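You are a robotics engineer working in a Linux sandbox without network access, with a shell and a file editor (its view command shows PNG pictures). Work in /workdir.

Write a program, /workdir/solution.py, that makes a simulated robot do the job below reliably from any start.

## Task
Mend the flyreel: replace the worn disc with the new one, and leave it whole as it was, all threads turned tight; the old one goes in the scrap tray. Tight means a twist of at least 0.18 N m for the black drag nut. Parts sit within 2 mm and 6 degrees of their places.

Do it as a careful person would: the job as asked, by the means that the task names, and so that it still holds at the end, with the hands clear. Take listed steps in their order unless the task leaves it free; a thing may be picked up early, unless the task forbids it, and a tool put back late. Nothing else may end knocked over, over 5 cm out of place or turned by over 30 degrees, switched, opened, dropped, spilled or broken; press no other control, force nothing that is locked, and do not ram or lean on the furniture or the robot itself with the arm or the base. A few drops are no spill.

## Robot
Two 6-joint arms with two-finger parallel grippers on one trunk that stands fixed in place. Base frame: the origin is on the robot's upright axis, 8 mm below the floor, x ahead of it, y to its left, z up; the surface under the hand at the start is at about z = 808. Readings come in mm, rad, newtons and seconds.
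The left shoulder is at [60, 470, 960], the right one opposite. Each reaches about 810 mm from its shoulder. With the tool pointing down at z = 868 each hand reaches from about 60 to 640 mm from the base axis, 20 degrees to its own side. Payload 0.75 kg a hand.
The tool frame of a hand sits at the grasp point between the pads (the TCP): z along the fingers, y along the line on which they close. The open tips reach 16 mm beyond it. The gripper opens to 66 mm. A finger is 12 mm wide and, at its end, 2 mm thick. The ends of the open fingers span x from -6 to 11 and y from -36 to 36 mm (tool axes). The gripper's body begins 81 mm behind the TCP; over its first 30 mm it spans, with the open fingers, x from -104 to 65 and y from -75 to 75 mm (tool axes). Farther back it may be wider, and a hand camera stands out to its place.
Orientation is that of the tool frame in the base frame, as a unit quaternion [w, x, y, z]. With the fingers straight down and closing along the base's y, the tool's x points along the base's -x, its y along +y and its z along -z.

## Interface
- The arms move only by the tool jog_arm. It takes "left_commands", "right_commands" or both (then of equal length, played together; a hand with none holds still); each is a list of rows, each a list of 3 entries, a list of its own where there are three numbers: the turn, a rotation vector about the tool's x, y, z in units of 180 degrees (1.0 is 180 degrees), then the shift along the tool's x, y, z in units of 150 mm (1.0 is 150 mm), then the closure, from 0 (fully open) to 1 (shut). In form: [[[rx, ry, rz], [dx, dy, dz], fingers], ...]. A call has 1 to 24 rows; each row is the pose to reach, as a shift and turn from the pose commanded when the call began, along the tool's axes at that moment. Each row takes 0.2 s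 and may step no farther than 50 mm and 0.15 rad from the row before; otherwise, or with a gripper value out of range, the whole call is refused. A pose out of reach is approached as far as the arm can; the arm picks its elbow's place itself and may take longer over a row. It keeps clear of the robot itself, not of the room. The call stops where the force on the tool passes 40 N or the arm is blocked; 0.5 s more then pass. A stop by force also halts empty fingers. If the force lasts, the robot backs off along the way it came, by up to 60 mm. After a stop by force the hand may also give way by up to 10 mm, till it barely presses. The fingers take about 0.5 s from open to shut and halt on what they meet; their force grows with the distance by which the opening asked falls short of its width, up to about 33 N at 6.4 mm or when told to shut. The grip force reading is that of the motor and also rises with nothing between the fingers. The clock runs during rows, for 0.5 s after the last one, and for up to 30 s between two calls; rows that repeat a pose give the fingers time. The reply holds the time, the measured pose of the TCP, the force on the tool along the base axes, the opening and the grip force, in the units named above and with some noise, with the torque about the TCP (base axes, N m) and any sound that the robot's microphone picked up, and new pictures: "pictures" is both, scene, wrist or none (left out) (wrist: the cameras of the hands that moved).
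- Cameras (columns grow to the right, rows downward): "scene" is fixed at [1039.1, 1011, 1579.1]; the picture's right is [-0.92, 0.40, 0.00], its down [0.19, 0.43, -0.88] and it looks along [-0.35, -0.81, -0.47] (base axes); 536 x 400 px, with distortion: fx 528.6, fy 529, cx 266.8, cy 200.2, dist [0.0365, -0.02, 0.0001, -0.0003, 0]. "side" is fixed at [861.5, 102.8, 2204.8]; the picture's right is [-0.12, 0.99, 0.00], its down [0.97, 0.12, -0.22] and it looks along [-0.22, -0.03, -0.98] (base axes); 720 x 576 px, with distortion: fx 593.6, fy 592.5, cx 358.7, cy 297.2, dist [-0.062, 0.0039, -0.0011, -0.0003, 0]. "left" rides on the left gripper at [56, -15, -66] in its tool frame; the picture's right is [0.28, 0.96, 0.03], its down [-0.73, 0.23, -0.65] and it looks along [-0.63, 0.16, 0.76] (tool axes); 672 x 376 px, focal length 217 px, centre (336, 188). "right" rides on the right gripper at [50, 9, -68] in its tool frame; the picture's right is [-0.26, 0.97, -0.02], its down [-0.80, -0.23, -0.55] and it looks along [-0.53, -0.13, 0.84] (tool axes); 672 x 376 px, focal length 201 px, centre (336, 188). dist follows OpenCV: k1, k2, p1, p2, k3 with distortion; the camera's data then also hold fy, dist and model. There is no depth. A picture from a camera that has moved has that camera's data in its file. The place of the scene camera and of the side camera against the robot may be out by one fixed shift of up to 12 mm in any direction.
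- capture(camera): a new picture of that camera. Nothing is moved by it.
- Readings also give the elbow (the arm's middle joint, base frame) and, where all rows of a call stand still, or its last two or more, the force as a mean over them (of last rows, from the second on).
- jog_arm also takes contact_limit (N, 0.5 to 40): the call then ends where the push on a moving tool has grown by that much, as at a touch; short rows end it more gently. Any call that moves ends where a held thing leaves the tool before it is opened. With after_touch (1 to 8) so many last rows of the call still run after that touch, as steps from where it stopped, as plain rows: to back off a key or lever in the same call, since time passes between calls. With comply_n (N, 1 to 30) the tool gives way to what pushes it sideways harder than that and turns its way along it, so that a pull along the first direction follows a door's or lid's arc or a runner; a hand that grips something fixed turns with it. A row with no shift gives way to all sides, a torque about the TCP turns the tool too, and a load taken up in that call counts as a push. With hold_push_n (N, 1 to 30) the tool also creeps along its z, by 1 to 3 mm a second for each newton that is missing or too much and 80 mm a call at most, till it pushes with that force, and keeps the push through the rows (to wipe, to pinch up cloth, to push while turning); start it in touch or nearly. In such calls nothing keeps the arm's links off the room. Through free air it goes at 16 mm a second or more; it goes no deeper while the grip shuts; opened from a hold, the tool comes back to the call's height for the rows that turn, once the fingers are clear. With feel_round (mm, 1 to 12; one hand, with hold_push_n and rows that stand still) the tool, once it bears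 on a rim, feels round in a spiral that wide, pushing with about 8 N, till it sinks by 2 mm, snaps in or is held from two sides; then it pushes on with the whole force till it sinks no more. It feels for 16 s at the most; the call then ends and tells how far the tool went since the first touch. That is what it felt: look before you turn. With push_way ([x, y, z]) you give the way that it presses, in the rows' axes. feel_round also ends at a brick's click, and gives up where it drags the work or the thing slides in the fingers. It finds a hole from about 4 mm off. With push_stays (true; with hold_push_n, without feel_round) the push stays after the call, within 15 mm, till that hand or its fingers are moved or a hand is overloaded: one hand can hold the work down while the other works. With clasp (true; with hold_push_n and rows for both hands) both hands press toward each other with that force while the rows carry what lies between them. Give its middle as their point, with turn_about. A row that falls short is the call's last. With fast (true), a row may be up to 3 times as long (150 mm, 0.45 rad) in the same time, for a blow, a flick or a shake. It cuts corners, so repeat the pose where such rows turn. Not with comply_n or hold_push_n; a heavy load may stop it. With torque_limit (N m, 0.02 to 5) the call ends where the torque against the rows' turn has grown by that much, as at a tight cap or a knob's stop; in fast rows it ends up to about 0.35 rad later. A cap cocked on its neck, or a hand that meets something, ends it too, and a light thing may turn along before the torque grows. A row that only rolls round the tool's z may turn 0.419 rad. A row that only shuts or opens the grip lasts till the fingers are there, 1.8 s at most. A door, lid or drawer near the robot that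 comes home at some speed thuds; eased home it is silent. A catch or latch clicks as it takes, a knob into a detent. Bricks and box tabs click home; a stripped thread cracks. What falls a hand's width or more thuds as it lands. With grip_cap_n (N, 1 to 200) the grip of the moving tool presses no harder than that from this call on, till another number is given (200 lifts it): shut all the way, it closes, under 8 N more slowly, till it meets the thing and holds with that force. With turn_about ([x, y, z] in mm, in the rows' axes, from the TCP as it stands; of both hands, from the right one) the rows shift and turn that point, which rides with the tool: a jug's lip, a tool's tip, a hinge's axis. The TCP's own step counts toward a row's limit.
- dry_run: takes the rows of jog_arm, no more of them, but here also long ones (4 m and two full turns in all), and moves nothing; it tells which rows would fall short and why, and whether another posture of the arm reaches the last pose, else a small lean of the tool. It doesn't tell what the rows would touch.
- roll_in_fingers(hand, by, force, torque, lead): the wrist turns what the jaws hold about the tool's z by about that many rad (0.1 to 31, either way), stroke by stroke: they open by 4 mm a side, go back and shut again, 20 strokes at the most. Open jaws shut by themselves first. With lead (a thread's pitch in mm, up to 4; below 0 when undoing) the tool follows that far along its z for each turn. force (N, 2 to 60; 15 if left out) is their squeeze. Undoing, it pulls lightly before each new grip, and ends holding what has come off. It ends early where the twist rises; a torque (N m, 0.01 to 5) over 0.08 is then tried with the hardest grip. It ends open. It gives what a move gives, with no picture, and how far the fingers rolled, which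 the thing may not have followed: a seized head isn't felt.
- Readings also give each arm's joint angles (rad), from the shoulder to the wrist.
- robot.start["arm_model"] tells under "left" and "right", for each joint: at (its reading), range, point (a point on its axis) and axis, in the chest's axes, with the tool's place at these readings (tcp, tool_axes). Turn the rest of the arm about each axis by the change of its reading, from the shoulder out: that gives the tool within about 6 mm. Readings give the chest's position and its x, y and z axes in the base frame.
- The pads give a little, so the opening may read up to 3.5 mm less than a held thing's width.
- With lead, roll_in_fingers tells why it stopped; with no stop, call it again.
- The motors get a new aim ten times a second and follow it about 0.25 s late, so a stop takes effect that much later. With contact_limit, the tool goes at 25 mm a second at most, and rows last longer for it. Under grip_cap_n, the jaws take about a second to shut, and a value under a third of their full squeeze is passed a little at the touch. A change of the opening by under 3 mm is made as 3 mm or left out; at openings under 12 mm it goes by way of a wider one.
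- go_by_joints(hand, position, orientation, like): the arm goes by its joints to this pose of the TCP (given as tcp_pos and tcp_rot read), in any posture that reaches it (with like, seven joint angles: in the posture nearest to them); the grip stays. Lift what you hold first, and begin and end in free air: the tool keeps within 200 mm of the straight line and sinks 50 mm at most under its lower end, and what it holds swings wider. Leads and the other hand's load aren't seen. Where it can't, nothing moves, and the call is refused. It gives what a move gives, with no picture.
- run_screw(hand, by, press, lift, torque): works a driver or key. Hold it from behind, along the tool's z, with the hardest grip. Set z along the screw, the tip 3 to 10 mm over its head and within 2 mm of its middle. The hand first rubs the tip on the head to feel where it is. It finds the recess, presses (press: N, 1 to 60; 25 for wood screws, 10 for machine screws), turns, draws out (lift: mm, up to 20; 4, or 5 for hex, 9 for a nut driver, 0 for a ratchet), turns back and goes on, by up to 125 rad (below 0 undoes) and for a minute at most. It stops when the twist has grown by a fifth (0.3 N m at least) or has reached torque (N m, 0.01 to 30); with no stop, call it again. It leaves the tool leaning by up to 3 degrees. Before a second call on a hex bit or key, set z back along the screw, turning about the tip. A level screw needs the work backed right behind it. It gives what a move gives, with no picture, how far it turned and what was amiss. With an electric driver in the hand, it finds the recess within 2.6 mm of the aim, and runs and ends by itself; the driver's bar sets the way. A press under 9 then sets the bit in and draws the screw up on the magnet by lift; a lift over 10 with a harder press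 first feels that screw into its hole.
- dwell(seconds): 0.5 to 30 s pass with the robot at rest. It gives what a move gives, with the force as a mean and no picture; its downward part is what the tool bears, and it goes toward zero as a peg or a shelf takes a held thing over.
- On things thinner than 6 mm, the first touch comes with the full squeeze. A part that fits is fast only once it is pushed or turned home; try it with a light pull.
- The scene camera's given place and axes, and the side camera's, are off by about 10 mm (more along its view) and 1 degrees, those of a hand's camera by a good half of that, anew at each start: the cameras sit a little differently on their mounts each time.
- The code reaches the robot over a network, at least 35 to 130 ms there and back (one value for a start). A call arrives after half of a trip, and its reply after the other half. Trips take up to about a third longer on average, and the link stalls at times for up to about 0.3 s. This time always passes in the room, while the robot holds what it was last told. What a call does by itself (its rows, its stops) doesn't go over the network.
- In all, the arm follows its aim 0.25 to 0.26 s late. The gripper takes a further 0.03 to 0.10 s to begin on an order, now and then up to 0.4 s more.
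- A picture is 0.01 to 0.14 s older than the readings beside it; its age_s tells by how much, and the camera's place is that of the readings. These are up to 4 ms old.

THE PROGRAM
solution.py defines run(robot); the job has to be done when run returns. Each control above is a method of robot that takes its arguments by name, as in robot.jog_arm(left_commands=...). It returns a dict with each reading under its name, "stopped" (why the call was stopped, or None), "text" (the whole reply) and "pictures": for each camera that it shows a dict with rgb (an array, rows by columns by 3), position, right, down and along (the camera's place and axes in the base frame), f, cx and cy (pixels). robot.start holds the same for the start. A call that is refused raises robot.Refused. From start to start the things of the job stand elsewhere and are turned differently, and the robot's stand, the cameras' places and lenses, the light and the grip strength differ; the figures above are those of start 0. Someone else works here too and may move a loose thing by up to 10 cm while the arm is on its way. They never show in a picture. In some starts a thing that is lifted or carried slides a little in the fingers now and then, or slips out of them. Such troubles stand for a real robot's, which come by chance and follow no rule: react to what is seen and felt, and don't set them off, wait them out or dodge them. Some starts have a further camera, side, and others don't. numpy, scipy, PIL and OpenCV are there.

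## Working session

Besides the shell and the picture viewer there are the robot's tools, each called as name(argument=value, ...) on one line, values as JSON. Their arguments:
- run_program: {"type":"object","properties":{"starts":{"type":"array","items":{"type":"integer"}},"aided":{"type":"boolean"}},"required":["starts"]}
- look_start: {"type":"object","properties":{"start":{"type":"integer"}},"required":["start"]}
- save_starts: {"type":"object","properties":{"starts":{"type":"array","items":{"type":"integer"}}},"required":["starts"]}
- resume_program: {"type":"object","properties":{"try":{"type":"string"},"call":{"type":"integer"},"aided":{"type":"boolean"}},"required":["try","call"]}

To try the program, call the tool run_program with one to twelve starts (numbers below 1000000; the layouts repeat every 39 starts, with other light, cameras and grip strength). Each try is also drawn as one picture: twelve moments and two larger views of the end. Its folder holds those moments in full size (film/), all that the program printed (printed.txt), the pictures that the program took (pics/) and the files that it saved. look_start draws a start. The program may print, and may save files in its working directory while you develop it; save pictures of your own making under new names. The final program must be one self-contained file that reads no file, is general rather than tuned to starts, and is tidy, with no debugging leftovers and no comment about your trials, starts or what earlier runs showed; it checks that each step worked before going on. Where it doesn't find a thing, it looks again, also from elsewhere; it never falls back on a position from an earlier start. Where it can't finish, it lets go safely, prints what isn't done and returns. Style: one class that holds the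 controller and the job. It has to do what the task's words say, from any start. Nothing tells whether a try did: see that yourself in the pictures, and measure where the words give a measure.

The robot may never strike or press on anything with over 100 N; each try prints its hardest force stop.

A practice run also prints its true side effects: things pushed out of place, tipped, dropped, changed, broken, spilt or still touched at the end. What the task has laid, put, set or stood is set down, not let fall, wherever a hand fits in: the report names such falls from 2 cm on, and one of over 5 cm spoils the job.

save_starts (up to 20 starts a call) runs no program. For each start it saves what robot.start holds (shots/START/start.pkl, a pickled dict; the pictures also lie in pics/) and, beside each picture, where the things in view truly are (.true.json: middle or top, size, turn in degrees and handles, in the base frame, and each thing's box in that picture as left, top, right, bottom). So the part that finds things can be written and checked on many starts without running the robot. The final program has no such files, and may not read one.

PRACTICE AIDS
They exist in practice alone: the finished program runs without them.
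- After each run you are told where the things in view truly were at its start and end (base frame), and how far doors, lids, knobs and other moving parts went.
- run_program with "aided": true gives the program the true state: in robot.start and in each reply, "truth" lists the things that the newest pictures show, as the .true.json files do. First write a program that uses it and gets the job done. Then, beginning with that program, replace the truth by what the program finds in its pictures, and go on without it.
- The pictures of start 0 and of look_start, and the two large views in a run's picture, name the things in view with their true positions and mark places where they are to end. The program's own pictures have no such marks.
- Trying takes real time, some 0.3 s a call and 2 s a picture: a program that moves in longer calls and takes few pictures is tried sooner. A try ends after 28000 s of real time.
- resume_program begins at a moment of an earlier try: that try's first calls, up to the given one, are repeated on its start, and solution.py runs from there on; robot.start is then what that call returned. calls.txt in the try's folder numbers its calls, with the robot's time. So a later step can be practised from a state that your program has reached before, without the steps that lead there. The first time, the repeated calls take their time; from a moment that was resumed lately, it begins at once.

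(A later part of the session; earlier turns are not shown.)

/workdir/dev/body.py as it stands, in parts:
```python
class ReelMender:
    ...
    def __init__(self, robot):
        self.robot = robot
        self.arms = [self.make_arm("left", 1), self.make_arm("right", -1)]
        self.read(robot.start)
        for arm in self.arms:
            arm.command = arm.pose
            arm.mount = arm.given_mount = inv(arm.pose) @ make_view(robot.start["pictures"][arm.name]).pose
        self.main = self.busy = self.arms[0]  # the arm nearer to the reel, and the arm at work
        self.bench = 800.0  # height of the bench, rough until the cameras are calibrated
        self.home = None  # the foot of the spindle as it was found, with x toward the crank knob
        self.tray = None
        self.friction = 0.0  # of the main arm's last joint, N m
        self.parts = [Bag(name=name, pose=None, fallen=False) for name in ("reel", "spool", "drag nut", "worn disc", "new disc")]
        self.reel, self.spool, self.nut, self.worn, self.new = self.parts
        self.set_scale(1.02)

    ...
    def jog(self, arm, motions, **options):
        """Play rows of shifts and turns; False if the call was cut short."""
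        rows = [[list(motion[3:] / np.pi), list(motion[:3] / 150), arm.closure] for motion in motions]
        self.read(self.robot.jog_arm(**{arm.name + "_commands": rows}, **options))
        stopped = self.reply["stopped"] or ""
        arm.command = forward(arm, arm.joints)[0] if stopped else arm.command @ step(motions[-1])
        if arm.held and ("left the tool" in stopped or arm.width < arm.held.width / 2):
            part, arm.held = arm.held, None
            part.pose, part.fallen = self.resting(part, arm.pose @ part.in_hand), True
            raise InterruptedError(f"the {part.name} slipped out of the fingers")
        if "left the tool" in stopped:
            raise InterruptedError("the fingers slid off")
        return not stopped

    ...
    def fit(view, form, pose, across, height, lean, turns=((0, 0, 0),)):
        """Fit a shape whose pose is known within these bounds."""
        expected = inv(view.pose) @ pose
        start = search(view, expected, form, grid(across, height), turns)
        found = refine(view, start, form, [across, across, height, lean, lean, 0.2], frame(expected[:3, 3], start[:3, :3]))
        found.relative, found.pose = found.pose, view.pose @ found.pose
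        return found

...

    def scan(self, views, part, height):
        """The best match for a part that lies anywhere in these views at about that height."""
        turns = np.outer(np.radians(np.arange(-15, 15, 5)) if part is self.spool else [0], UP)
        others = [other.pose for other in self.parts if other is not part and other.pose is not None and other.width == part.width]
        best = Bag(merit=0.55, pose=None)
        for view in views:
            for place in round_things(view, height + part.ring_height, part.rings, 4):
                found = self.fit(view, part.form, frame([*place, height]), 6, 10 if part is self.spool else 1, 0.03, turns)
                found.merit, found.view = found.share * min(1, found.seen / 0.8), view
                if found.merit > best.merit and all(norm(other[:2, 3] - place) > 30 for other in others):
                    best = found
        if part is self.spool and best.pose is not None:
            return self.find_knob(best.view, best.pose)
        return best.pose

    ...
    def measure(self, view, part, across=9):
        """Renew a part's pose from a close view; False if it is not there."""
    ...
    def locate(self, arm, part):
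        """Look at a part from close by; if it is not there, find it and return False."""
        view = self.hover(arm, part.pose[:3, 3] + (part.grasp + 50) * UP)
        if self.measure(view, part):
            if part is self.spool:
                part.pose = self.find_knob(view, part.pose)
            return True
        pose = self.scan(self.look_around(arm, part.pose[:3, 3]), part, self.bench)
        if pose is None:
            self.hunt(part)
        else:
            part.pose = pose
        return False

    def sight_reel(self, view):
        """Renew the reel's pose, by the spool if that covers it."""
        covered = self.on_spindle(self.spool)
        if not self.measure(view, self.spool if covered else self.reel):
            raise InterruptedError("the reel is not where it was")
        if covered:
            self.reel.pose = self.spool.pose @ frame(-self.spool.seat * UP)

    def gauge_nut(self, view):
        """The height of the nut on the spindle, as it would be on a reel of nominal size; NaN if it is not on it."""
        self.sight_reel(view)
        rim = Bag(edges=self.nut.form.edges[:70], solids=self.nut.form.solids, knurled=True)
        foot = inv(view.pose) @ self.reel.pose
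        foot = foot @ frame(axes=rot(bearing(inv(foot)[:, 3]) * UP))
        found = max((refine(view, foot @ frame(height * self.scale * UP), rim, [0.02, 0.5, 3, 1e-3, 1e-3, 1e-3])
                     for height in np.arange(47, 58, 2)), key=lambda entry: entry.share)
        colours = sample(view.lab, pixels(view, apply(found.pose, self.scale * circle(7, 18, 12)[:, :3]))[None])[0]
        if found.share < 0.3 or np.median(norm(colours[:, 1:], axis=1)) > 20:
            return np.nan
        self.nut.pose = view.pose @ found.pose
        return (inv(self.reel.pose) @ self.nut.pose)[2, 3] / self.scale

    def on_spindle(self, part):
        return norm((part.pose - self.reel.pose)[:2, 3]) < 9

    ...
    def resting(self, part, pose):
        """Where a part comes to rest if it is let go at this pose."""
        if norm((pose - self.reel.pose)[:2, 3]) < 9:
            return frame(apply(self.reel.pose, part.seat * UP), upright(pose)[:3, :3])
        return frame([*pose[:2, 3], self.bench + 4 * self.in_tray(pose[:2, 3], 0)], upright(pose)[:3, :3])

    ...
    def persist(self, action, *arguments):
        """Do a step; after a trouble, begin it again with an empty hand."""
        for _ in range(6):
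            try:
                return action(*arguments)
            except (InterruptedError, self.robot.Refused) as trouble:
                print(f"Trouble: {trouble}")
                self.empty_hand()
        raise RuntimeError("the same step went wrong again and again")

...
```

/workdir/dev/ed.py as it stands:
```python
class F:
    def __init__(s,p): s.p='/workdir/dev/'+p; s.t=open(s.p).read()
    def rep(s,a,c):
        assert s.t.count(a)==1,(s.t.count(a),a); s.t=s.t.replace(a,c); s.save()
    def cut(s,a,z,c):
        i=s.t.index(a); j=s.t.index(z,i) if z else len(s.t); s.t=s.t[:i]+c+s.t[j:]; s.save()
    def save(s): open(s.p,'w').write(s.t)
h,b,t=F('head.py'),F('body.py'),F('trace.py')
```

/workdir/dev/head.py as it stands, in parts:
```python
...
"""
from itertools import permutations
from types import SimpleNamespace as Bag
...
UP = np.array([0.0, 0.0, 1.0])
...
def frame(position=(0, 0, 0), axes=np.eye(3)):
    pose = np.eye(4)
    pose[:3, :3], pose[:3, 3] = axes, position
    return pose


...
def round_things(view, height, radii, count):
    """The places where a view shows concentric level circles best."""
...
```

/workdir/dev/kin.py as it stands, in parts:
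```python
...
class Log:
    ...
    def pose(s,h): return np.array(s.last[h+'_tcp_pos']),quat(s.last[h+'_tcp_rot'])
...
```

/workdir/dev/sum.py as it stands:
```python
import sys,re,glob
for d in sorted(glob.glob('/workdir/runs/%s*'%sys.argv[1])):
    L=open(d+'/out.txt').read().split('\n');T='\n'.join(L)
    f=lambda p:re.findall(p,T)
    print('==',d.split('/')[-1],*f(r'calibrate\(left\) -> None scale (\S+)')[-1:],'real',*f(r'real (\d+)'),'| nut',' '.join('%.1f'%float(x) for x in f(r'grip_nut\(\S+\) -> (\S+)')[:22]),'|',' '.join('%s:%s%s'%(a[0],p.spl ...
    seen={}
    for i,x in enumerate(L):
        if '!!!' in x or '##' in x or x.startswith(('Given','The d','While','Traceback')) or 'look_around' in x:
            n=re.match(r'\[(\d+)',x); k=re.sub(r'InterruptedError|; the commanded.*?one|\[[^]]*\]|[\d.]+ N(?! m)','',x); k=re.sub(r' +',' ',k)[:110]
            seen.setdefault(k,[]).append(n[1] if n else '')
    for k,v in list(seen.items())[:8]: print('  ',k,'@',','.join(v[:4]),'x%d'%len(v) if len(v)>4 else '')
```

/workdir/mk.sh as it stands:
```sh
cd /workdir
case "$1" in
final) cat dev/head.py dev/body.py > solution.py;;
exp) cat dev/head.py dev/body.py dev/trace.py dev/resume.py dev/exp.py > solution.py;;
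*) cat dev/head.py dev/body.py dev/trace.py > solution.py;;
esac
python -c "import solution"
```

```bash
cd /workdir/dev; python - <<'E'
from ed import *
b.rep("""        self.tray = None
        self.friction""","""        self.tray = None
        self.missing = None  # a part that has to be looked for before the work goes on
        self.friction""")
b.rep("""            part.pose, part.fallen = self.resting(part, arm.pose @ part.in_hand), True
""","""            self.missing, part.pose, part.fallen = part, self.resting(part, arm.pose @ part.in_hand), True
""")
b.cut("    def scan(self, views, part, height):","        if part is self.spool and best.pose",'''    def scan(self, views, part, *heights):
        """The best match for a part that lies anywhere in these views at about one of these heights."""
        turns = np.outer(np.radians(np.arange(-15, 15, 5)) if part is self.spool else [0], UP)
        others = [other.pose for other in self.parts if other is not part and other.pose is not None and other.width == part.width]
        best = Bag(merit=0.55, pose=None)
        for view, height in product(views, heights):
            for place in round_things(view, height + part.ring_height, part.rings, 4):
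                found = self.fit(view, part.form, frame([*place, height]), 6, 10 if part is self.spool else 1, 0.03, turns)
                found.merit, found.view = found.share * min(1, found.seen / 0.8), view
                if found.merit > best.merit and all(norm(other[:2, 3] - place) > 30 for other in others):
                    best = found
''')
h.rep("from itertools import permutations","from itertools import permutations, product")
b.rep("part.pose[:3, 3]), part, self.bench)","part.pose[:3, 3]), part, self.bench, part.pose[2, 3])")
b.cut("        covered = self.on_spindle(self.spool)","    def gauge_nut",'''        part = self.spool if self.on_spindle(self.spool) else self.reel
        if not self.measure(view, part):
            self.missing = part
            raise InterruptedError(f"the {part.name} is not where it was")
        self.reel.pose = part.pose @ frame(-part.seat * UP)

''')
b.rep("""            try:
                return action(*arguments)
""","""            try:
                if self.missing:
                    self.locate(self.busy, self.missing)
                    self.missing = None
                return action(*arguments)
""")
E
cd ..; cat dev/trace.py; sh mk.sh; python dev/fake.py dev/body.py | tail -5
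```

```text
# ======== development tracing
import sys as _sys, pickle as _pickle, time as _time, traceback as _tb
np.set_printoptions(suppress=True, linewidth=250, precision=1)
def _s(x):
    if isinstance(x, Bag):
        if hasattr(x, 'share'): return 'share %.2f seen %.2f %s tilt %.1f' % (x.share, x.seen, x.pose[:3, 3], np.degrees(tilt(x.pose)))
        return getattr(x, 'name', '.')
    if isinstance(x, np.ndarray): return str(x[:3, 3]) if x.shape == (4, 4) else str(x) if x.size < 7 else '..'
    if isinstance(x, (float, np.floating)): return '%.2f' % x
    if isinstance(x, (list, tuple)): return '..'
    return str(x)
_fits = []; _depth = [0]; _quiet = [0]
def _wrap(name, before=False, after=None):
    f = getattr(ReelMender, name, None)
    if f is None: return
    static = isinstance(ReelMender.__dict__[name], staticmethod)
    def g(self, *a, **k):
        head = '%s%s(%s)' % (' ' * _depth[0], name, '' if name == 'fit' else ', '.join(map(_s, a)))
        if before: print('[%d %.0fs]' % (self.robot.n, self.reply['time']), head, flush=True)
        _depth[0] += 1; _quiet[0] += name == 'scan'
        try: r = f(*a, **k) if static else f(self, *a, **k)
        except Exception as e:
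            if not getattr(e, 'told', 0): print('[%d]' % self.robot.n, head, '!!!', repr(e)); e.told = 1; _truth(self)
            raise
        finally: _depth[0] -= 1; _quiet[0] -= name == 'scan'
        if name == 'fit' and _quiet[0]: return r
        if name == 'fit': _fits.append((self.robot.n, next((p.name for p in self.parts if p.form is a[1]), 'fingers'), a[2:], r.pose, r.share, _sys._getframe(1).f_code.co_name))
        if after or not before: print('[%d]' % self.robot.n, head, '->', _s(r), after(self, *a) if after else '')
        return r
    setattr(ReelMender, name, g)
def _truth(self, *a):
    if 'truth' not in self.robot.start: return ''
    o = []
    for t in self.robot.capture(camera='side').get('truth', []):
        if any(n in t['name'] for n in ('disc', 'gold', 'nut', 'fly reel', 'tray')) and 'centre' in t and 'tilt' in t:
            o.append('%s %d,%d,%d y%d t%d' % ((t['name'].split()[0 if 'disc' in t['name'] else -1],) + tuple(t['centre']) + (t['yaw'], t['tilt'])))
    print('      TRUE', '; '.join(o)); return ''
def _arm(self, arm, *a): return 'at %s w %.1f F %s' % (arm.pose[:3, 3], arm.width, self.reply[arm.name + '_ft_force'])
def _cal(self, *a): return 'scale %.3f spool %s ' % (self.scale, self.spool.pose[:3, 3]) + ' '.join('%s %s' % (np.degrees(x.offset), x.sag * [1, 1, 1, 1e3, 1e3, 1e3]) for x in self.arms)
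for _n in ('carry', 'unscrew', 'tighten', 'empty_hand', 'turn_spool'): _wrap(_n, True, _truth)
for _n in ('survey', 'hunt', 'hunt_tray', 'thread_on', 'set_down', 'lay_in_tray', 'locate', 'turn_over', 'look_around'): _wrap(_n, True)
for _n in ('fit', 'scan', 'free_spot', 'gauge_nut', 'nudge', 'loosen', 'is_caught', 'pull_tight'): _wrap(_n)
for _n in ('lower', 'draw_off'): _wrap(_n, False, _arm)
_wrap('calibrate', False, _cal)
_wrap('comes_off', False, lambda s, *a: _arm(s, s.main))
_wrap('sight_reel', False, lambda s, *a: '%s tcp %.1f tilt %.1f' % (_s(s.reel.pose - s.home), s.busy.pose[2, 3], np.degrees(tilt(s.reel.pose))))
_wrap('grasp', True, lambda s, arm, part, *a: 'w %.1f in hand %s' % (arm.width, _s(part.in_hand)))
_wrap('check_hold', False, lambda s, arm: '%s %s' % (_s(arm.held.in_hand), np.degrees(arm.held.in_hand[:2, 2])))
_wrap('grip_nut', False, lambda s, *a: _arm(s, s.main) + ' lean %s' % np.degrees(s.main.pose[:2, 2]))
_mt = match_tray
def match_tray(*a):
    r = _mt(*a); print('   tray', _s(r)); return r
class _Rec:
    def __init__(s, robot): s._r = robot; s.start = robot.start; s.Refused = robot.Refused; s.log = [('start', {}, robot.start)]; s.n = 0
    def __getattr__(s, name):
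        def f(**k):
            o = getattr(s._r, name)(**k); s.n += 1
            s.log.append((name, k, dict(o, pictures={c: dict(p, rgb=cv2.imencode('.png', p['rgb'])[1]) for c, p in (o.get('pictures') or {}).items() if c != 'side'})))
            ex = [l for l in o['text'].split('\n') if not l.startswith(('left_', 'right_', 'chest', 'time', 'taken', 'stopped')) and 'joints allow' not in l and 'stops so far' not in l]
            if ex or o['stopped']: print('[%d] ##' % s.n, name, o['stopped'], ex)
            return o
        return f
def run(robot):
    out = _sys.stdout; _sys.stdout = open('out.txt', 'w', buffering=1); robot = _Rec(robot); t0 = _time.time()
    try: ReelMender(robot).run()
    except Exception: _tb.print_exc(file=_sys.stdout); print('CRASH', file=out)
    finally:
        print('real', _time.time() - t0, 'cpu', _time.process_time()); _pickle.dump(robot.log, open('log.pkl', 'wb')); _pickle.dump(_fits, open('fits.pkl', 'wb'))
q3 0.89 mean [ 1.  -1.7  0.6 -0.4  0.9 -1.   1.7 -1.5  0.6  0.2  1.2  1.5] 
   p95 [2.1 4.2 1.2 1.8 2.1 4.5 3.3 6.1 1.2 1.9 3.  3. ]
q3 0.52 mean [ 1.2 -0.8  0.7 -0.   1.2 -1.2  1.8 -3.7  0.7  0.3  2.4  2.7] 
   p95 [ 2.4  5.3  1.4  2.7  2.6  6.9  3.4 10.8  1.2  2.4  7.   5. ]
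```

run_program(starts=[28,29,31,32,34,35,36,37,0,1,3,17], aided=true)

```text
start 28: the program ran to its end; ended at 577 s after 488 calls; force stops 0; side effects: none; picture: runs/034_start28/film.png
truly, at the start (base frame, mm): new disc middle [338.0, -314.0, 807.0], turned 131.0 degrees; gold fly spool middle [430.0, -138.0, 836.0], turned -4.0 degrees; black drag nut middle [430.0, -138.0, 861.0], turned 176.0 degrees; scrap tray top [365.0, -9.0, 803.0], turned -79.0 degrees; scrap tray middle [365.0, -9.0, 810.0], turned -79.0 degrees; fly reel frame middle [437.0, -138.0, 833.0], turned 176.0 degrees; pliers middle [594.0, -64.0, 806.0], turned -85.0 degrees; sponge middle [598.0, -227.0, 815.0]; reel clicker button middle [694.0, -205.0, 1018.0], slid to -0.0 (shut 0.0, open 12.0)
truly, at the end (base frame, mm): new disc middle [430.0, -135.0, 817.0], turned 140.0 degrees; gold fly spool middle [431.0, -135.0, 836.0], turned -9.0 degrees; black drag nut middle [430.0, -135.0, 861.0], turned 122.0 degrees; worn disc middle [365.0, -10.0, 811.0], turned -169.0 degrees; scrap tray top [365.0, -9.0, 803.0], turned -79.0 degrees; marker pen middle [495.0, -528.0, 808.0], turned -135.0 degrees; fly reel frame middle [437.0, -136.0, 833.0], turned 172.0 degrees
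truly, parts that move: reel clicker button slides from 0 (shut) to 12 (open) mm: -0 at the start, -0 to -0 on the way, -0 at the end; reel spool turns from 0 (shut) to 360 (open) degrees: 0 at the start, 0 to 0 on the way, 0 at the end; star reel clamp turns from 0 (shut) to 90 (open) degrees: 0 at the start, 0 to 0 on the way, 0 at the end; wing reel clamp turns from 0 (shut) to 90 (open) degrees: 0 at the start, 0 to 0 on the way, 0 at the end; drive motor slides from 0 (shut) to 30 (open) mm: 0 at the start, 0 to 0 on the way, 0 at the end; power switch turns from 0 (shut) to 48 (open) degrees: -0 at the start, -0 to -0 on the way, -0 at the end

start 29: the program ran to its end; ended at 656 s after 578 calls; force stops 0; side effects: none; picture: runs/034_start29/film.png
truly, at the start (base frame, mm): new disc middle [456.0, -101.0, 818.0], turned 75.0 degrees; gold fly spool middle [410.0, 78.0, 849.0], turned 5.0 degrees; black drag nut middle [410.0, 78.0, 876.0], turned 117.0 degrees; scrap tray top [435.0, 230.0, 813.0], turned -84.0 degrees; scrap tray middle [435.0, 230.0, 821.0], turned -84.0 degrees; fly reel frame middle [417.0, 78.0, 845.0], turned -175.0 degrees; pliers middle [578.0, 200.0, 817.0], turned -70.0 degrees; marker pen middle [576.0, -234.0, 818.0], turned -66.0 degrees; sponge middle [629.0, -29.0, 826.0]; reel clicker button middle [682.0, 56.0, 1029.0], slid to -0.0 (shut 0.0, open 12.0); star reel clamp middle [762.0, 154.0, 917.0], turned to 0.0 degrees (shut 0.0, open 90.0); driver battery middle [710.0, -261.0, 840.0], turned -90.0 degrees
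truly, at the end (base frame, mm): gold fly spool middle [410.0, 78.0, 849.0], turned 5.0 degrees; black drag nut middle [410.0, 78.0, 875.0], turned 179.0 degrees; worn disc middle [433.0, 230.0, 822.0], turned -157.0 degrees; scrap tray top [436.0, 230.0, 813.0], turned -84.0 degrees; scrap tray middle [436.0, 230.0, 821.0], turned -84.0 degrees
truly, parts that move: reel clicker button slides from 0 (shut) to 12 (open) mm: -0 at the start, -0 to -0 on the way, -0 at the end; star reel clamp turns from 0 (shut) to 90 (open) degrees: 0 at the start, 0 to 0 on the way, 0 at the end; reel spool turns from 0 (shut) to 360 (open) degrees: 0 at the start, 0 to 0 on the way, 0 at the end; wing reel clamp turns from 0 (shut) to 90 (open) degrees: 0 at the start, 0 to 0 on the way, 0 at the end; drive motor slides from 0 (shut) to 30 (open) mm: 0 at the start, 0 to 0 on the way, 0 at the end; power switch turns from 0 (shut) to 48 (open) degrees: -0 at the start, -0 to -0 on the way, -0 at the end; driver trigger slides from 0 (shut) to 7 (open) mm: -0 at the start, -0 to -0 on the way, -0 at the end

start 31: the program ran to its end; ended at 550 s after 474 calls; force stops 0; side effects: none; picture: runs/034_start31/film.png
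truly, at the start (base frame, mm): new disc middle [445.0, -155.0, 807.0], turned -1.0 degrees; gold fly spool middle [415.0, 18.0, 837.0], turned 3.0 degrees; black drag nut middle [415.0, 18.0, 862.0], turned -74.0 degrees; scrap tray top [372.0, 145.0, 803.0], turned -73.0 degrees; scrap tray middle [372.0, 145.0, 811.0], turned -73.0 degrees; fly reel frame middle [422.0, 18.0, 833.0], turned -177.0 degrees; pliers middle [574.0, 88.0, 807.0], turned -76.0 degrees; sponge middle [624.0, -80.0, 816.0]; reel clicker button middle [685.0, -17.0, 1019.0], slid to -0.0 (shut 0.0, open 12.0); marker pen middle [570.0, -381.0, 809.0], turned -91.0 degrees
truly, at the end (base frame, mm): gold fly spool middle [415.0, 20.0, 837.0], turned 0.0 degrees; black drag nut middle [415.0, 20.0, 861.0], turned -145.0 degrees; worn disc middle [371.0, 149.0, 811.0], turned -172.0 degrees; scrap tray top [372.0, 145.0, 804.0], turned -73.0 degrees; scrap tray middle [372.0, 145.0, 811.0], turned -73.0 degrees; marker pen middle [570.0, -381.0, 809.0], turned -91.0 degrees
truly, parts that move: reel clicker button slides from 0 (shut) to 12 (open) mm: -0 at the start, -0 to -0 on the way, -0 at the end; star reel clamp turns from 0 (shut) to 90 (open) degrees: 0 at the start, 0 to 0 on the way, 0 at the end; reel spool turns from 0 (shut) to 360 (open) degrees: 0 at the start, 0 to 0 on the way, 0 at the end; wing reel clamp turns from 0 (shut) to 90 (open) degrees: 0 at the start, 0 to 0 on the way, 0 at the end; drive motor slides from 0 (shut) to 30 (open) mm: 0 at the start, 0 to 0 on the way, 0 at the end; driver trigger slides from 0 (shut) to 7 (open) mm: -0 at the start, -0 to -0 on the way, -0 at the end

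start 32: the program ran to its end; ended at 539 s after 479 calls; force stops 0; side effects: none; picture: runs/034_start32/film.png
truly, at the start (base frame, mm): new disc middle [420.0, -217.0, 803.0], turned 72.0 degrees; gold fly spool middle [411.0, -57.0, 833.0], turned 4.0 degrees; black drag nut middle [411.0, -57.0, 859.0], turned 104.0 degrees; scrap tray top [371.0, 72.0, 799.0], turned -81.0 degrees; scrap tray middle [371.0, 72.0, 807.0], turned -81.0 degrees; fly reel frame middle [418.0, -56.0, 830.0], turned -176.0 degrees; pliers middle [590.0, 32.0, 802.0], turned -81.0 degrees; marker pen middle [525.0, -398.0, 804.0], turned -69.0 degrees; reel clicker button middle [682.0, -85.0, 1015.0], slid to -0.0 (shut 0.0, open 12.0); sponge middle [616.0, -132.0, 811.0]; star reel clamp middle [765.0, 12.0, 903.0], turned to 0.0 degrees (shut 0.0, open 90.0)
truly, at the end (base frame, mm): new disc middle [412.0, -55.0, 813.0], turned 84.0 degrees; gold fly spool middle [412.0, -55.0, 833.0], turned 0.0 degrees; black drag nut middle [412.0, -55.0, 858.0], turned 155.0 degrees; worn disc middle [372.0, 73.0, 807.0], turned -166.0 degrees; scrap tray top [371.0, 72.0, 799.0], turned -81.0 degrees; marker pen middle [525.0, -398.0, 804.0], turned -69.0 degrees; scrap tray middle [371.0, 72.0, 807.0], turned -81.0 degrees
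truly, parts that move: reel clicker button slides from 0 (shut) to 12 (open) mm: -0 at the start, -0 to -0 on the way, -0 at the end; star reel clamp turns from 0 (shut) to 90 (open) degrees: 0 at the start, 0 to 0 on the way, 0 at the end; reel spool turns from 0 (shut) to 360 (open) degrees: 0 at the start, 0 to 0 on the way, 0 at the end; wing reel clamp turns from 0 (shut) to 90 (open) degrees: 0 at the start, 0 to 0 on the way, 0 at the end; drive motor slides from 0 (shut) to 30 (open) mm: 0 at the start, 0 to 0 on the way, 0 at the end; driver trigger slides from 0 (shut) to 7 (open) mm: -0 at the start, -0 to -0 on the way, -0 at the end

start 34: the program ran to its end; ended at 558 s after 473 calls; force stops 0; side effects: none; picture: runs/034_start34/film.png
truly, at the start (base frame, mm): new disc middle [460.0, -195.0, 815.0], turned -48.0 degrees; gold fly spool middle [424.0, -26.0, 844.0], turned 6.0 degrees; black drag nut middle [424.0, -26.0, 870.0], turned 177.0 degrees; scrap tray top [427.0, 127.0, 810.0], turned -76.0 degrees; scrap tray middle [427.0, 127.0, 818.0], turned -76.0 degrees; fly reel frame middle [431.0, -25.0, 841.0], turned -174.0 degrees; pliers middle [556.0, 117.0, 815.0], turned -94.0 degrees; sponge middle [589.0, -72.0, 823.0]; reel clicker button middle [696.0, -43.0, 1026.0], slid to -0.0 (shut 0.0, open 12.0)
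truly, at the end (base frame, mm): new disc middle [424.0, -23.0, 824.0], turned -37.0 degrees; gold fly spool middle [423.0, -23.0, 844.0], turned 0.0 degrees; black drag nut middle [423.0, -23.0, 869.0], turned -30.0 degrees; worn disc middle [425.0, 128.0, 819.0], turned -162.0 degrees; scrap tray top [427.0, 127.0, 810.0], turned -76.0 degrees; scrap tray middle [427.0, 127.0, 818.0], turned -76.0 degrees
truly, parts that move: reel clicker button slides from 0 (shut) to 12 (open) mm: -0 at the start, -0 to -0 on the way, -0 at the end; star reel clamp turns from 0 (shut) to 90 (open) degrees: 0 at the start, 0 to 0 on the way, 0 at the end; reel spool turns from 0 (shut) to 360 (open) degrees: 0 at the start, 0 to 0 on the way, 0 at the end; wing reel clamp turns from 0 (shut) to 90 (open) degrees: 0 at the start, 0 to 0 on the way, 0 at the end; drive motor slides from 0 (shut) to 30 (open) mm: 0 at the start, 0 to 0 on the way, 0 at the end; driver trigger slides from 0 (shut) to 7 (open) mm: -0 at the start, -0 to -0 on the way, -0 at the end

start 35: the program ran to its end; ended at 621 s after 521 calls; force stops 0; side effects: none; picture: runs/034_start35/film.png
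truly, at the start (base frame, mm): new disc middle [464.0, -199.0, 803.0], turned -118.0 degrees; gold fly spool middle [432.0, -32.0, 833.0], turned 7.0 degrees; black drag nut middle [432.0, -32.0, 860.0], turned -153.0 degrees; scrap tray top [351.0, 102.0, 798.0], turned -86.0 degrees; scrap tray middle [351.0, 102.0, 806.0], turned -86.0 degrees; fly reel frame middle [440.0, -31.0, 830.0], turned -173.0 degrees; pliers middle [593.0, 92.0, 802.0], turned -78.0 degrees; reel clicker button middle [705.0, -49.0, 1014.0], slid to -0.0 (shut 0.0, open 12.0); sponge middle [623.0, -144.0, 811.0]
truly, at the end (base frame, mm): new disc middle [433.0, -31.0, 813.0], turned -103.0 degrees; gold fly spool middle [433.0, -30.0, 833.0], turned 5.0 degrees; black drag nut middle [434.0, -31.0, 859.0], turned 54.0 degrees; worn disc middle [349.0, 103.0, 807.0], turned -173.0 degrees; scrap tray top [351.0, 102.0, 798.0], turned -86.0 degrees; scrap tray middle [351.0, 102.0, 806.0], turned -86.0 degrees
truly, parts that move: reel clicker button slides from 0 (shut) to 12 (open) mm: -0 at the start, -0 to -0 on the way, -0 at the end; star reel clamp turns from 0 (shut) to 90 (open) degrees: 0 at the start, 0 to 0 on the way, 0 at the end; reel spool turns from 0 (shut) to 360 (open) degrees: 0 at the start, 0 to 0 on the way, 0 at the end; wing reel clamp turns from 0 (shut) to 90 (open) degrees: 0 at the start, 0 to 0 on the way, 0 at the end; drive motor slides from 0 (shut) to 30 (open) mm: 0 at the start, 0 to 0 on the way, 0 at the end; driver trigger slides from 0 (shut) to 7 (open) mm: -0 at the start, -0 to -0 on the way, -0 at the end

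start 36: the program ran to its end; ended at 615 s after 490 calls; force stops 0; side effects: none; picture: runs/034_start36/film.png
truly, at the start (base frame, mm): new disc middle [533.0, -119.0, 813.0], turned 39.0 degrees; gold fly spool middle [482.0, 111.0, 842.0], turned 3.0 degrees; black drag nut middle [482.0, 111.0, 866.0], turned -30.0 degrees; scrap tray top [523.0, 255.0, 809.0], turned -92.0 degrees; fly reel frame middle [489.0, 112.0, 838.0], turned -177.0 degrees; scrap tray middle [523.0, 255.0, 816.0], turned -92.0 degrees; pliers middle [624.0, 207.0, 812.0], turned -108.0 degrees
truly, at the end (base frame, mm): new disc middle [533.0, -119.0, 813.0], turned 39.0 degrees; gold fly spool middle [397.0, 230.0, 827.0], turned 8.0 degrees; black drag nut middle [375.0, 110.0, 813.0], turned -46.0 degrees; worn disc middle [377.0, 33.0, 813.0], turned 167.0 degrees; scrap tray top [523.0, 255.0, 809.0], turned -92.0 degrees; scrap tray middle [523.0, 255.0, 816.0], turned -92.0 degrees
truly, parts that move: reel clicker button slides from 0 (shut) to 12 (open) mm: -0 at the start, -0 to -0 on the way, -0 at the end; power switch turns from 0 (shut) to 48 (open) degrees: -0 at the start, -0 to -0 on the way, -0 at the end; wing reel clamp turns from 0 (shut) to 90 (open) degrees: 0 at the start, 0 to 0 on the way, 0 at the end; reel spool turns from 0 (shut) to 360 (open) degrees: 0 at the start, 0 to 0 on the way, 0 at the end; star reel clamp turns from 0 (shut) to 90 (open) degrees: 0 at the start, 0 to 0 on the way, 0 at the end

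start 37: the program ran to its end; ended at 573 s after 497 calls; force stops 0; side effects: none; picture: runs/034_start37/film.png
truly, at the start (base frame, mm): new disc middle [353.0, -179.0, 816.0], turned -114.0 degrees; gold fly spool middle [391.0, -1.0, 846.0], turned 4.0 degrees; black drag nut middle [391.0, -1.0, 871.0], turned -176.0 degrees; scrap tray top [417.0, 140.0, 811.0], turned -71.0 degrees; scrap tray middle [417.0, 140.0, 819.0], turned -71.0 degrees; fly reel frame middle [398.0, 0.0, 842.0], turned -176.0 degrees; pliers middle [535.0, 91.0, 815.0], turned -94.0 degrees; reel clicker button middle [662.0, -30.0, 1027.0], slid to -0.0 (shut 0.0, open 12.0); star reel clamp middle [745.0, 65.0, 915.0], turned to 0.0 degrees (shut 0.0, open 90.0); sponge middle [615.0, -121.0, 824.0]
truly, at the end (base frame, mm): gold fly spool middle [390.0, 0.0, 846.0], turned 4.0 degrees; black drag nut middle [390.0, 0.0, 871.0], turned 131.0 degrees; worn disc middle [419.0, 146.0, 820.0], turned -164.0 degrees; scrap tray top [417.0, 140.0, 811.0], turned -71.0 degrees; marker pen middle [536.0, -397.0, 817.0], turned -110.0 degrees; scrap tray middle [417.0, 140.0, 819.0], turned -71.0 degrees; power switch middle [609.0, -528.0, 898.0], turned to -0.0 degrees (shut 0.0, open 48.0)
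truly, parts that move: reel clicker button slides from 0 (shut) to 12 (open) mm: -0 at the start, -0 to -0 on the way, -0 at the end; star reel clamp turns from 0 (shut) to 90 (open) degrees: 0 at the start, 0 to 0 on the way, 0 at the end; power switch turns from 0 (shut) to 48 (open) degrees: -0 at the start, -0 to -0 on the way, -0 at the end; reel spool turns from 0 (shut) to 360 (open) degrees: 0 at the start, 0 to 0 on the way, 0 at the end; wing reel clamp turns from 0 (shut) to 90 (open) degrees: 0 at the start, 0 to 0 on the way, 0 at the end; drive motor slides from 0 (shut) to 30 (open) mm: 0 at the start, 0 to 0 on the way, 0 at the end

start 0: the program ran to its end; ended at 617 s after 530 calls; force stops 0; side effects: none; picture: runs/034_start0/film.png
truly, at the start (base frame, mm): new disc middle [408.0, -153.0, 817.0], turned -52.0 degrees; gold fly spool middle [427.0, 38.0, 846.0], turned -2.0 degrees; black drag nut middle [427.0, 38.0, 872.0], turned -47.0 degrees; scrap tray top [395.0, 160.0, 812.0], turned -93.0 degrees; scrap tray middle [395.0, 160.0, 820.0], turned -93.0 degrees; fly reel frame middle [434.0, 38.0, 843.0], turned 178.0 degrees; pliers middle [576.0, 136.0, 816.0], turned -95.0 degrees; sponge middle [611.0, -90.0, 825.0]; reel clicker button middle [693.0, -19.0, 1028.0], slid to -0.0 (shut 0.0, open 12.0); marker pen middle [552.0, -389.0, 818.0], turned -88.0 degrees; driver battery middle [679.0, -337.0, 839.0], turned -97.0 degrees
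truly, at the end (base frame, mm): gold fly spool middle [427.0, 38.0, 846.0], turned -3.0 degrees; black drag nut middle [427.0, 38.0, 871.0], turned 140.0 degrees; worn disc middle [398.0, 159.0, 821.0], turned -174.0 degrees; scrap tray top [395.0, 160.0, 812.0], turned -93.0 degrees; scrap tray middle [395.0, 160.0, 820.0], turned -93.0 degrees; power switch middle [590.0, -508.0, 899.0], turned to -0.0 degrees (shut 0.0, open 48.0); marker pen middle [552.0, -389.0, 818.0], turned -88.0 degrees; take-up switch middle [587.0, -568.0, 899.0], turned to -0.0 degrees (shut 0.0, open 48.0)
truly, parts that move: reel clicker button slides from 0 (shut) to 12 (open) mm: -0 at the start, -0 to -0 on the way, -0 at the end; power switch turns from 0 (shut) to 48 (open) degrees: -0 at the start, -0 to -0 on the way, -0 at the end; take-up switch turns from 0 (shut) to 48 (open) degrees: -0 at the start, -0 to -0 on the way, -0 at the end; star reel clamp turns from 0 (shut) to 90 (open) degrees: 0 at the start, 0 to 0 on the way, 0 at the end; reel spool turns from 0 (shut) to 360 (open) degrees: 0 at the start, 0 to 0 on the way, 0 at the end; wing reel clamp turns from 0 (shut) to 90 (open) degrees: 0 at the start, 0 to 0 on the way, 0 at the end; drive motor slides from 0 (shut) to 30 (open) mm: 0 at the start, 0 to 0 on the way, 0 at the end; driver trigger slides from 0 (shut) to 7 (open) mm: -0 at the start, -0 to -0 on the way, -0 at the end

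start 1: the program ran to its end; ended at 570 s after 501 calls; force stops 0; side effects: none; picture: runs/034_start1/film.png
truly, at the start (base frame, mm): new disc middle [355.0, -112.0, 810.0], turned -166.0 degrees; gold fly spool middle [417.0, 81.0, 839.0], turned 3.0 degrees; black drag nut middle [417.0, 81.0, 863.0], turned -177.0 degrees; scrap tray top [415.0, 206.0, 806.0], turned -93.0 degrees; fly reel frame middle [424.0, 82.0, 836.0], turned -177.0 degrees; scrap tray middle [415.0, 206.0, 814.0], turned -93.0 degrees; sponge middle [613.0, -19.0, 821.0]; reel clicker button middle [687.0, 49.0, 1022.0], slid to -0.0 (shut 0.0, open 12.0); pliers middle [573.0, 181.0, 810.0], turned -80.0 degrees; marker pen middle [542.0, -340.0, 811.0], turned -91.0 degrees
truly, at the end (base frame, mm): gold fly spool middle [417.0, 80.0, 839.0], turned 6.0 degrees; black drag nut middle [417.0, 80.0, 863.0], turned -95.0 degrees; worn disc middle [411.0, 208.0, 814.0], turned -163.0 degrees; scrap tray top [415.0, 206.0, 806.0], turned -93.0 degrees; scrap tray middle [415.0, 206.0, 814.0], turned -93.0 degrees; marker pen middle [542.0, -340.0, 811.0], turned -91.0 degrees; power switch middle [631.0, -447.0, 893.0], turned to -0.0 degrees (shut 0.0, open 48.0)
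truly, parts that move: reel clicker button slides from 0 (shut) to 12 (open) mm: -0 at the start, -0 to -0 on the way, -0 at the end; power switch turns from 0 (shut) to 48 (open) degrees: -0 at the start, -0 to -0 on the way, -0 at the end; reel spool turns from 0 (shut) to 360 (open) degrees: 0 at the start, 0 to 0 on the way, 0 at the end; star reel clamp turns from 0 (shut) to 90 (open) degrees: 0 at the start, 0 to 0 on the way, 0 at the end; wing reel clamp turns from 0 (shut) to 90 (open) degrees: 0 at the start, 0 to 0 on the way, 0 at the end; drive motor slides from 0 (shut) to 30 (open) mm: 0 at the start, 0 to 0 on the way, 0 at the end

start 3: the program ran to its end; ended at 554 s after 455 calls; force stops 0; side effects: none; picture: runs/034_start3/film.png
truly, at the start (base frame, mm): new disc middle [393.0, -224.0, 801.0], turned -91.0 degrees; gold fly spool middle [399.0, -71.0, 832.0], turned -2.0 degrees; black drag nut middle [399.0, -71.0, 859.0], turned 82.0 degrees; scrap tray top [416.0, 88.0, 797.0], turned -96.0 degrees; scrap tray middle [416.0, 88.0, 804.0], turned -96.0 degrees; fly reel frame middle [407.0, -71.0, 828.0], turned 178.0 degrees; pliers middle [584.0, 33.0, 801.0], turned -84.0 degrees; reel clicker button middle [667.0, -126.0, 1012.0], slid to -0.0 (shut 0.0, open 12.0); sponge middle [573.0, -201.0, 809.0]; marker pen middle [480.0, -470.0, 802.0], turned -75.0 degrees; reel spool middle [764.0, -129.0, 970.0], turned to 0.0 degrees (shut 0.0, open 360.0); star reel clamp middle [758.0, -38.0, 900.0], turned to 0.0 degrees (shut 0.0, open 90.0); big game fishing reel middle [781.0, -129.0, 969.0], turned -92.0 degrees; wing reel clamp middle [753.0, -213.0, 892.0], turned to 0.0 degrees (shut 0.0, open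 90.0)
truly, at the end (base frame, mm): gold fly spool middle [399.0, -70.0, 832.0], turned -3.0 degrees; black drag nut middle [399.0, -70.0, 858.0], turned -46.0 degrees; worn disc middle [415.0, 90.0, 805.0], turned -170.0 degrees; scrap tray top [416.0, 88.0, 797.0], turned -96.0 degrees; marker pen middle [480.0, -470.0, 802.0], turned -75.0 degrees; power switch middle [568.0, -616.0, 883.0], turned to -0.0 degrees (shut 0.0, open 48.0)
truly, parts that move: reel clicker button slides from 0 (shut) to 12 (open) mm: -0 at the start, -0 to -0 on the way, -0 at the end; reel spool turns from 0 (shut) to 360 (open) degrees: 0 at the start, 0 to 0 on the way, 0 at the end; star reel clamp turns from 0 (shut) to 90 (open) degrees: 0 at the start, 0 to 0 on the way, 0 at the end; wing reel clamp turns from 0 (shut) to 90 (open) degrees: 0 at the start, 0 to 0 on the way, 0 at the end; power switch turns from 0 (shut) to 48 (open) degrees: -0 at the start, -0 to -0 on the way, -0 at the end; drive motor slides from 0 (shut) to 30 (open) mm: 0 at the start, 0 to 0 on the way, 0 at the end

start 17: the program ran to its end; ended at 547 s after 468 calls; force stops 0; side effects: none; picture: runs/034_start17/film.png
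truly, at the start (base frame, mm): new disc middle [513.0, -303.0, 808.0], turned -118.0 degrees; gold fly spool middle [435.0, -91.0, 839.0], turned -5.0 degrees; black drag nut middle [435.0, -91.0, 865.0], turned 126.0 degrees; scrap tray top [351.0, -199.0, 803.0], turned 80.0 degrees; fly reel frame middle [442.0, -91.0, 835.0], turned 175.0 degrees; scrap tray middle [351.0, -199.0, 811.0], turned 80.0 degrees; marker pen middle [476.0, -491.0, 808.0], turned -120.0 degrees; pliers middle [606.0, -27.0, 807.0], turned -90.0 degrees; reel clicker button middle [699.0, -160.0, 1019.0], slid to -0.0 (shut 0.0, open 12.0)
truly, at the end (base frame, mm): new disc middle [435.0, -90.0, 818.0], turned -94.0 degrees; gold fly spool middle [435.0, -90.0, 839.0], turned -7.0 degrees; black drag nut middle [435.0, -90.0, 865.0], turned 110.0 degrees; worn disc middle [349.0, -199.0, 812.0], turned 173.0 degrees; scrap tray top [351.0, -199.0, 803.0], turned 80.0 degrees; scrap tray middle [351.0, -199.0, 811.0], turned 80.0 degrees; marker pen middle [476.0, -491.0, 808.0], turned -120.0 degrees
truly, parts that move: reel clicker button slides from 0 (shut) to 12 (open) mm: -0 at the start, -0 to -0 on the way, -0 at the end; reel spool turns from 0 (shut) to 360 (open) degrees: 0 at the start, 0 to 0 on the way, 0 at the end; star reel clamp turns from 0 (shut) to 90 (open) degrees: 0 at the start, 0 to 0 on the way, 0 at the end; wing reel clamp turns from 0 (shut) to 90 (open) degrees: 0 at the start, 0 to 0 on the way, 0 at the end; drive motor slides from 0 (shut) to 30 (open) mm: 0 at the start, 0 to 0 on the way, 0 at the end; driver trigger slides from 0 (shut) to 7 (open) mm: -0 at the start, -0 to -0 on the way, -0 at the end; driver chuck turns from 0 (shut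) to 360 (open) degrees: -0 at the start, -0 to -0 on the way, -0 at the end
```

```bash
cd /workdir; cp dev/body.py dev/body_034.py; python dev/sum.py 034; grep -n "Trouble\|Given\|While" runs/034_start36/out.txt
```

```text
== 034_start0 1.000 real 746 | nut 48.7 49.4 50.3 51.3 52.0 52.2 52.8 51.9 51.0 50.0 49.4 48.5 48.2 | l:spool.25 l:worn.11 r:new.27 r:spool.30 l:spool l:nut
    look_around(left, ) @ 280 
    nudge(-0.18, 3.00) !!! Refused('row 1 steps farther than a row can; nothing moved') @ 472 
   The drag nut is tight: 0.27 N m. @  
== 034_start1 0.976 real 711 | nut 47.5 48.2 49.2 49.8 50.9 51.5 52.4 53.6 54.0 53.1 52.1 51.3 50.3 49.5 48.7 48.0 | l:spool.06 l:worn r:new.09 l:new.25 l:spool.06 l:nut
    look_around(left, ) @ 342 
   The drag nut is tight: 0.28 N m. @  
== 034_start17 1.052 real 699 | nut 48.4 49.2 50.2 50.9 51.8 52.6 52.7 52.9 52.1 51.1 50.2 49.6 48.5 47.7 47.7 | r:spool r:worn r:new r:spool r:nut
    nudge(-0.18, 3.00) !!! Refused('row 1 steps farther than a row can; nothing moved') @ 425 
   The drag nut is tight: 0.28 N m. @  
== 034_start28 0.994 real 725 | nut 47.8 48.5 49.1 49.8 50.8 51.8 52.8 53.5 54.0 53.1 52.5 51.5 50.8 50.0 49.1 48.3 47.9 | r:spool r:worn.02 r:new r:spool r:spool r:nut
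    nudge(-0.18, 3.00) !!! Refused('row 1 steps farther than a row can; nothing moved') @ 445 
   The drag nut is tight: 0.28 N m. @  
== 034_start29 1.049 real 777 | nut 49.0 50.0 51.0 51.9 52.5 53.5 54.0 53.1 52.4 51.7 50.8 49.7 48.9 48.1 47.8 | l:spool l:spool l:worn r:new l:new l:new l:spool l:spool l:spool l:nut
    ## jog_arm stopped in row 1 (left hand): the held thing left the tool  @ 173 
    draw_off(left) !!! ('the spool slipped out of the fingers') @ 173 
    ## jog_arm stopped in row 9 (left hand): the held thing left the tool  @ 297 
    thread_on(left) !!! ('the new disc slipped out of the fingers') @ 297 
    ## jog_arm stopped in row 6 (left hand): the held thing left the tool  @ 349 
    thread_on(left) !!! ('the spool slipped out of the fingers') @ 349 
    look_around(left, ) @ 355 
    nudge(-0.19, 3.00) !!! Refused('row 1 steps farther than a row can; nothing moved') @ 538 
== 034_start3 1.046 real 684 | nut 49.3 50.4 51.4 52.2 53.0 52.6 53.1 52.1 51.2 50.5 49.7 48.7 47.9 | r:spool l:worn.32 r:new r:spool r:spool r:nut
    nudge(-0.17, 3.00) !!! Refused('row 1 steps farther than a row can; nothing moved') @ 413 
   The drag nut is tight: 0.27 N m. @  
== 034_start31 0.980 real 693 | nut 48.6 49.3 50.1 50.9 52.1 51.6 52.5 51.5 50.5 49.8 48.8 47.8 | l:spool.25 l:worn.13 r:new.25 r:spool.25 l:spool l:nut
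   The drag nut is tight: 0.26 N m. @  
== 034_start32 1.010 real 680 | nut 48.5 49.3 50.2 51.1 52.0 52.9 53.3 53.0 52.1 51.4 50.3 49.7 48.7 48.2 47.7 | r:spool r:worn.25 r:new r:spool.01 r:nut
    nudge(-0.16, 3.00) !!! Refused('row 1 steps farther than a row can; nothing moved') @ 438 
   The drag nut is tight: 0.26 N m. @  
== 034_start34 1.000 real 693 | nut 48.5 49.3 50.0 51.0 51.8 52.4 52.4 52.5 51.7 50.8 50.0 49.2 48.4 47.5 | r:spool.17 l:worn.25 r:new.13 r:spool.16 r:nut
   The drag nut is tight: 0.28 N m. @  
== 034_start35 1.034 real 750 | nut 48.6 49.4 50.2 51.2 51.8 52.9 53.8 54.3 53.8 52.8 52.0 51.0 50.2 49.5 48.4 47.8 47.7 | r:spool.19 l:worn.25 r:new.16 r:spool.20 r:nut
    nudge(-0.18, 3.00) !!! Refused('row 1 steps farther than a row can; nothing moved') @ 478 
   The drag nut is tight: 0.29 N m. @  
== 034_start36 0.985 real 723 | nut 47.6 48.5 49.4 50.2 50.9 52.0 51.9 | l:spool.05 l:worn.02 l:worn l:worn l:worn l:worn l:worn
    look_around(left, ) @ 212,221,230,260 x18
    lay_in_tray(left) !!! ('the scrap tray is not where it was') @ 237,285,333,382 x6
   Given up: the same step went wrong again and againot done: put the worn disc into the scrap tray; put the new  @  
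== 034_start37 1.015 real 726 | nut 47.4 48.2 49.2 49.8 50.6 51.6 52.6 53.4 53.3 52.6 51.8 50.8 50.3 49.5 48.6 47.7 | l:spool.15 l:worn.12 r:new.15 l:spool.15 l:nut
   The drag nut is tight: 0.26 N m. @  
155:Trouble: the scrap tray is not where it was
186:Trouble: the scrap tray is not where it was
217:Trouble: the scrap tray is not where it was
248:Trouble: the scrap tray is not where it was
279:Trouble: the scrap tray is not where it was
310:Trouble: the scrap tray is not where it was
316:Given up: the same step went wrong again and again. Not done: put the worn disc into the scrap tray; put the new disc on; put the spool back; turn the spool as it was; put the drag nut back and tighten it
```

```bash
cd /workdir; awk '/carry\(worn/{f=1} f' runs/034_start36/out.txt | cut -c1-190 | head -70
```

```text
[193 256s] carry(worn disc, tray)
[193 256s]  locate(left, worn disc)
[196]   fit() -> share 0.84 seen 1.00 [479.5 112.9 814.4] tilt 0.7 
[196 259s]  grasp(left, worn disc, 0.02)
[199]   fit() -> share 0.75 seen 0.86 [479.5 112.9 815.3] tilt 0.2 
[203]   fit() -> share 0.69 seen 0.49 [479.  113.  815.6] tilt 0.2 
[203]  grasp(left, worn disc, 0.02) -> None w 19.2 in hand [ 1.5 -0.2 20.9]
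[209]  draw_off(left) -> None at [481.1 110.9 891.3] w 19.2 F [6.7, -4.9, -5.4]
[209 272s]  lay_in_tray(left)
[212]    fit() -> share 0.95 seen 0.48 [523.4 261.5 880.8] tilt 0.3 
[212]   check_hold(left) -> . [ 1.  -0.4 20.4] [-0.6 -0.5]
   tray share 0.64 seen 0.28 [510.  260.  804.5] tilt 0.0
[212 275s]   look_around(left, [524.  260.  804.5])
   tray share 0.96 seen 0.77 [522.  258.  804.5] tilt 0.0
[221]    fit() -> share 0.95 seen 0.48 [521.5 257.3 881.7] tilt 0.3 
[221]   check_hold(left) -> . [ 1.   0.1 21. ] [-0.4 -0.7]
   tray share 0.62 seen 0.26 [510.  258.  804.5] tilt 0.0
[221 286s]   look_around(left, [522.  258.  804.5])
   tray share 0.95 seen 0.78 [522.  258.  804.5] tilt 0.0
[230]    fit() -> share 0.97 seen 0.47 [520.8 257.9 881.8] tilt 0.3 
[230]   check_hold(left) -> . [ 1.1  0.1 21.1] [-0.4 -0.7]
   tray share 0.62 seen 0.26 [510.  258.  804.5] tilt 0.0
[230 296s]   look_around(left, [522.  258.  804.5])
   tray share 0.95 seen 0.77 [522.  258.  804.5] tilt 0.0
[237]  lay_in_tray(left) !!! InterruptedError('the scrap tray is not where it was')
      TRUE new 533,-119,813 y39 t0; spool 397,230,827 y8 t0; nut 375,110,813 y-46 t0; worn 524,257,955 y-158 t1; tray 523,255,816 y-92 t0; frame 489,112,838 y-176 t0; black 896,279,1017 y-87
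Trouble: the scrap tray is not where it was
[238 306s] empty_hand()
[238]  free_spot(worn disc, ..) -> [372.   36.  804.5] 
[241]  lower(left, [372.7  35.3 825.6], 5) -> 1.18 at [374.5  34.6 826.8] w 19.2 F [4.5, -5.2, 13.5]
      TRUE new 533,-119,813 y39 t0; spool 397,230,827 y8 t0; nut 375,110,813 y-46 t0; worn 376,34,813 y170 t0; frame 489,112,838 y-176 t0; tray 523,255,816 y-92 t0
[243] empty_hand() -> None 
[244 315s] carry(worn disc, tray)
[244 315s]  locate(left, worn disc)
[248]   fit() -> share 0.97 seen 1.00 [373.7  35.2 805.2] tilt 0.3 
[248 319s]  grasp(left, worn disc, 0.00)
[252]   fit() -> share 0.96 seen 0.87 [373.8  35.2 806.1] tilt 0.4 
[257]   fit() -> share 0.86 seen 0.46 [373.9  35.2 806.1] tilt 0.8 
[257]  grasp(left, worn disc, 0.00) -> None w 19.2 in hand [ 0.2  0.1 20.6]
[257 327s]  lay_in_tray(left)
[260]    fit() -> share 0.92 seen 0.46 [520.3 257.6 879.7] tilt 0.6 
[260]   check_hold(left) -> . [ 0.4 -0.1 20.1] [ 0.5 -1. ]
   tray share 0.61 seen 0.25 [508.  256.  804.5] tilt 0.0
[260 332s]   look_around(left, [522.  258.  804.5])
   tray share 0.96 seen 0.80 [522.  258.  804.5] tilt 0.0
[269]    fit() -> share 0.92 seen 0.46 [520.8 257.4 880.5] tilt 0.1 
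[269]   check_hold(left) -> . [ 0.7  0.5 20.7] [ 0.4 -1.2]
   tray share 0.60 seen 0.25 [508.  256.  804.5] tilt 0.0
[269 343s]   look_around(left, [522.  258.  804.5])
   tray share 0.95 seen 0.79 [522.  258.  804.5] tilt 0.0
[278]    fit() -> share 0.94 seen 0.46 [520.3 255.8 882.2] tilt 0.2 
[278]   check_hold(left) -> . [ 0.2  0.3 20.4] [ 0.3 -1.3]
   tray share 0.60 seen 0.26 [508.  256.  804.5] tilt 0.0
[278 354s]   look_around(left, [522.  258.  804.5])
   tray share 0.95 seen 0.81 [522.  258.  804.5] tilt 0.0
[285]  lay_in_tray(left) !!! InterruptedError('the scrap tray is not where it was')
      TRUE new 533,-119,813 y39 t0; spool 397,230,827 y8 t0; nut 375,110,813 y-46 t0; worn 526,257,956 y-158 t0; tray 523,255,816 y-92 t0; frame 489,112,838 y-176 t0; black 896,279,1017 y-87
Trouble: the scrap tray is not where it was
[286 363s] empty_hand()
[286]  free_spot(worn disc, ..) -> [372.   36.  804.5] 
[291]  lower(left, [372.3  35.8 824.9], 5) -> 1.51 at [374.5  34.4 826.5] w 19.2 F [-2.6, 3.1, 17.4]
      TRUE new 533,-119,813 y39 t0; spool 397,230,827 y8 t0; nut 375,110,813 y-46 t0; worn 378,35,813 y169 t0; frame 489,112,838 y-176 t0; tray 523,255,816 y-92 t0
[293] empty_hand() -> None 
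[294 375s] carry(worn disc, tray)
[294 375s]  locate(left, worn disc)
[298]   fit() -> share 0.95 seen 1.00 [375.6  36.3 805.1] tilt 0.4 
[298 379s]  grasp(left, worn disc, 0.00)
[301]   fit() -> share 0.93 seen 0.85 [375.8  36.1 805.8] tilt 0.5 
[305]   fit() -> share 0.82 seen 0.44 [375.5  36.2 806.3] tilt 0.5 
[305]  grasp(left, worn disc, 0.00) -> None w 19.2 in hand [-0.2 -0.3 20.9]
```

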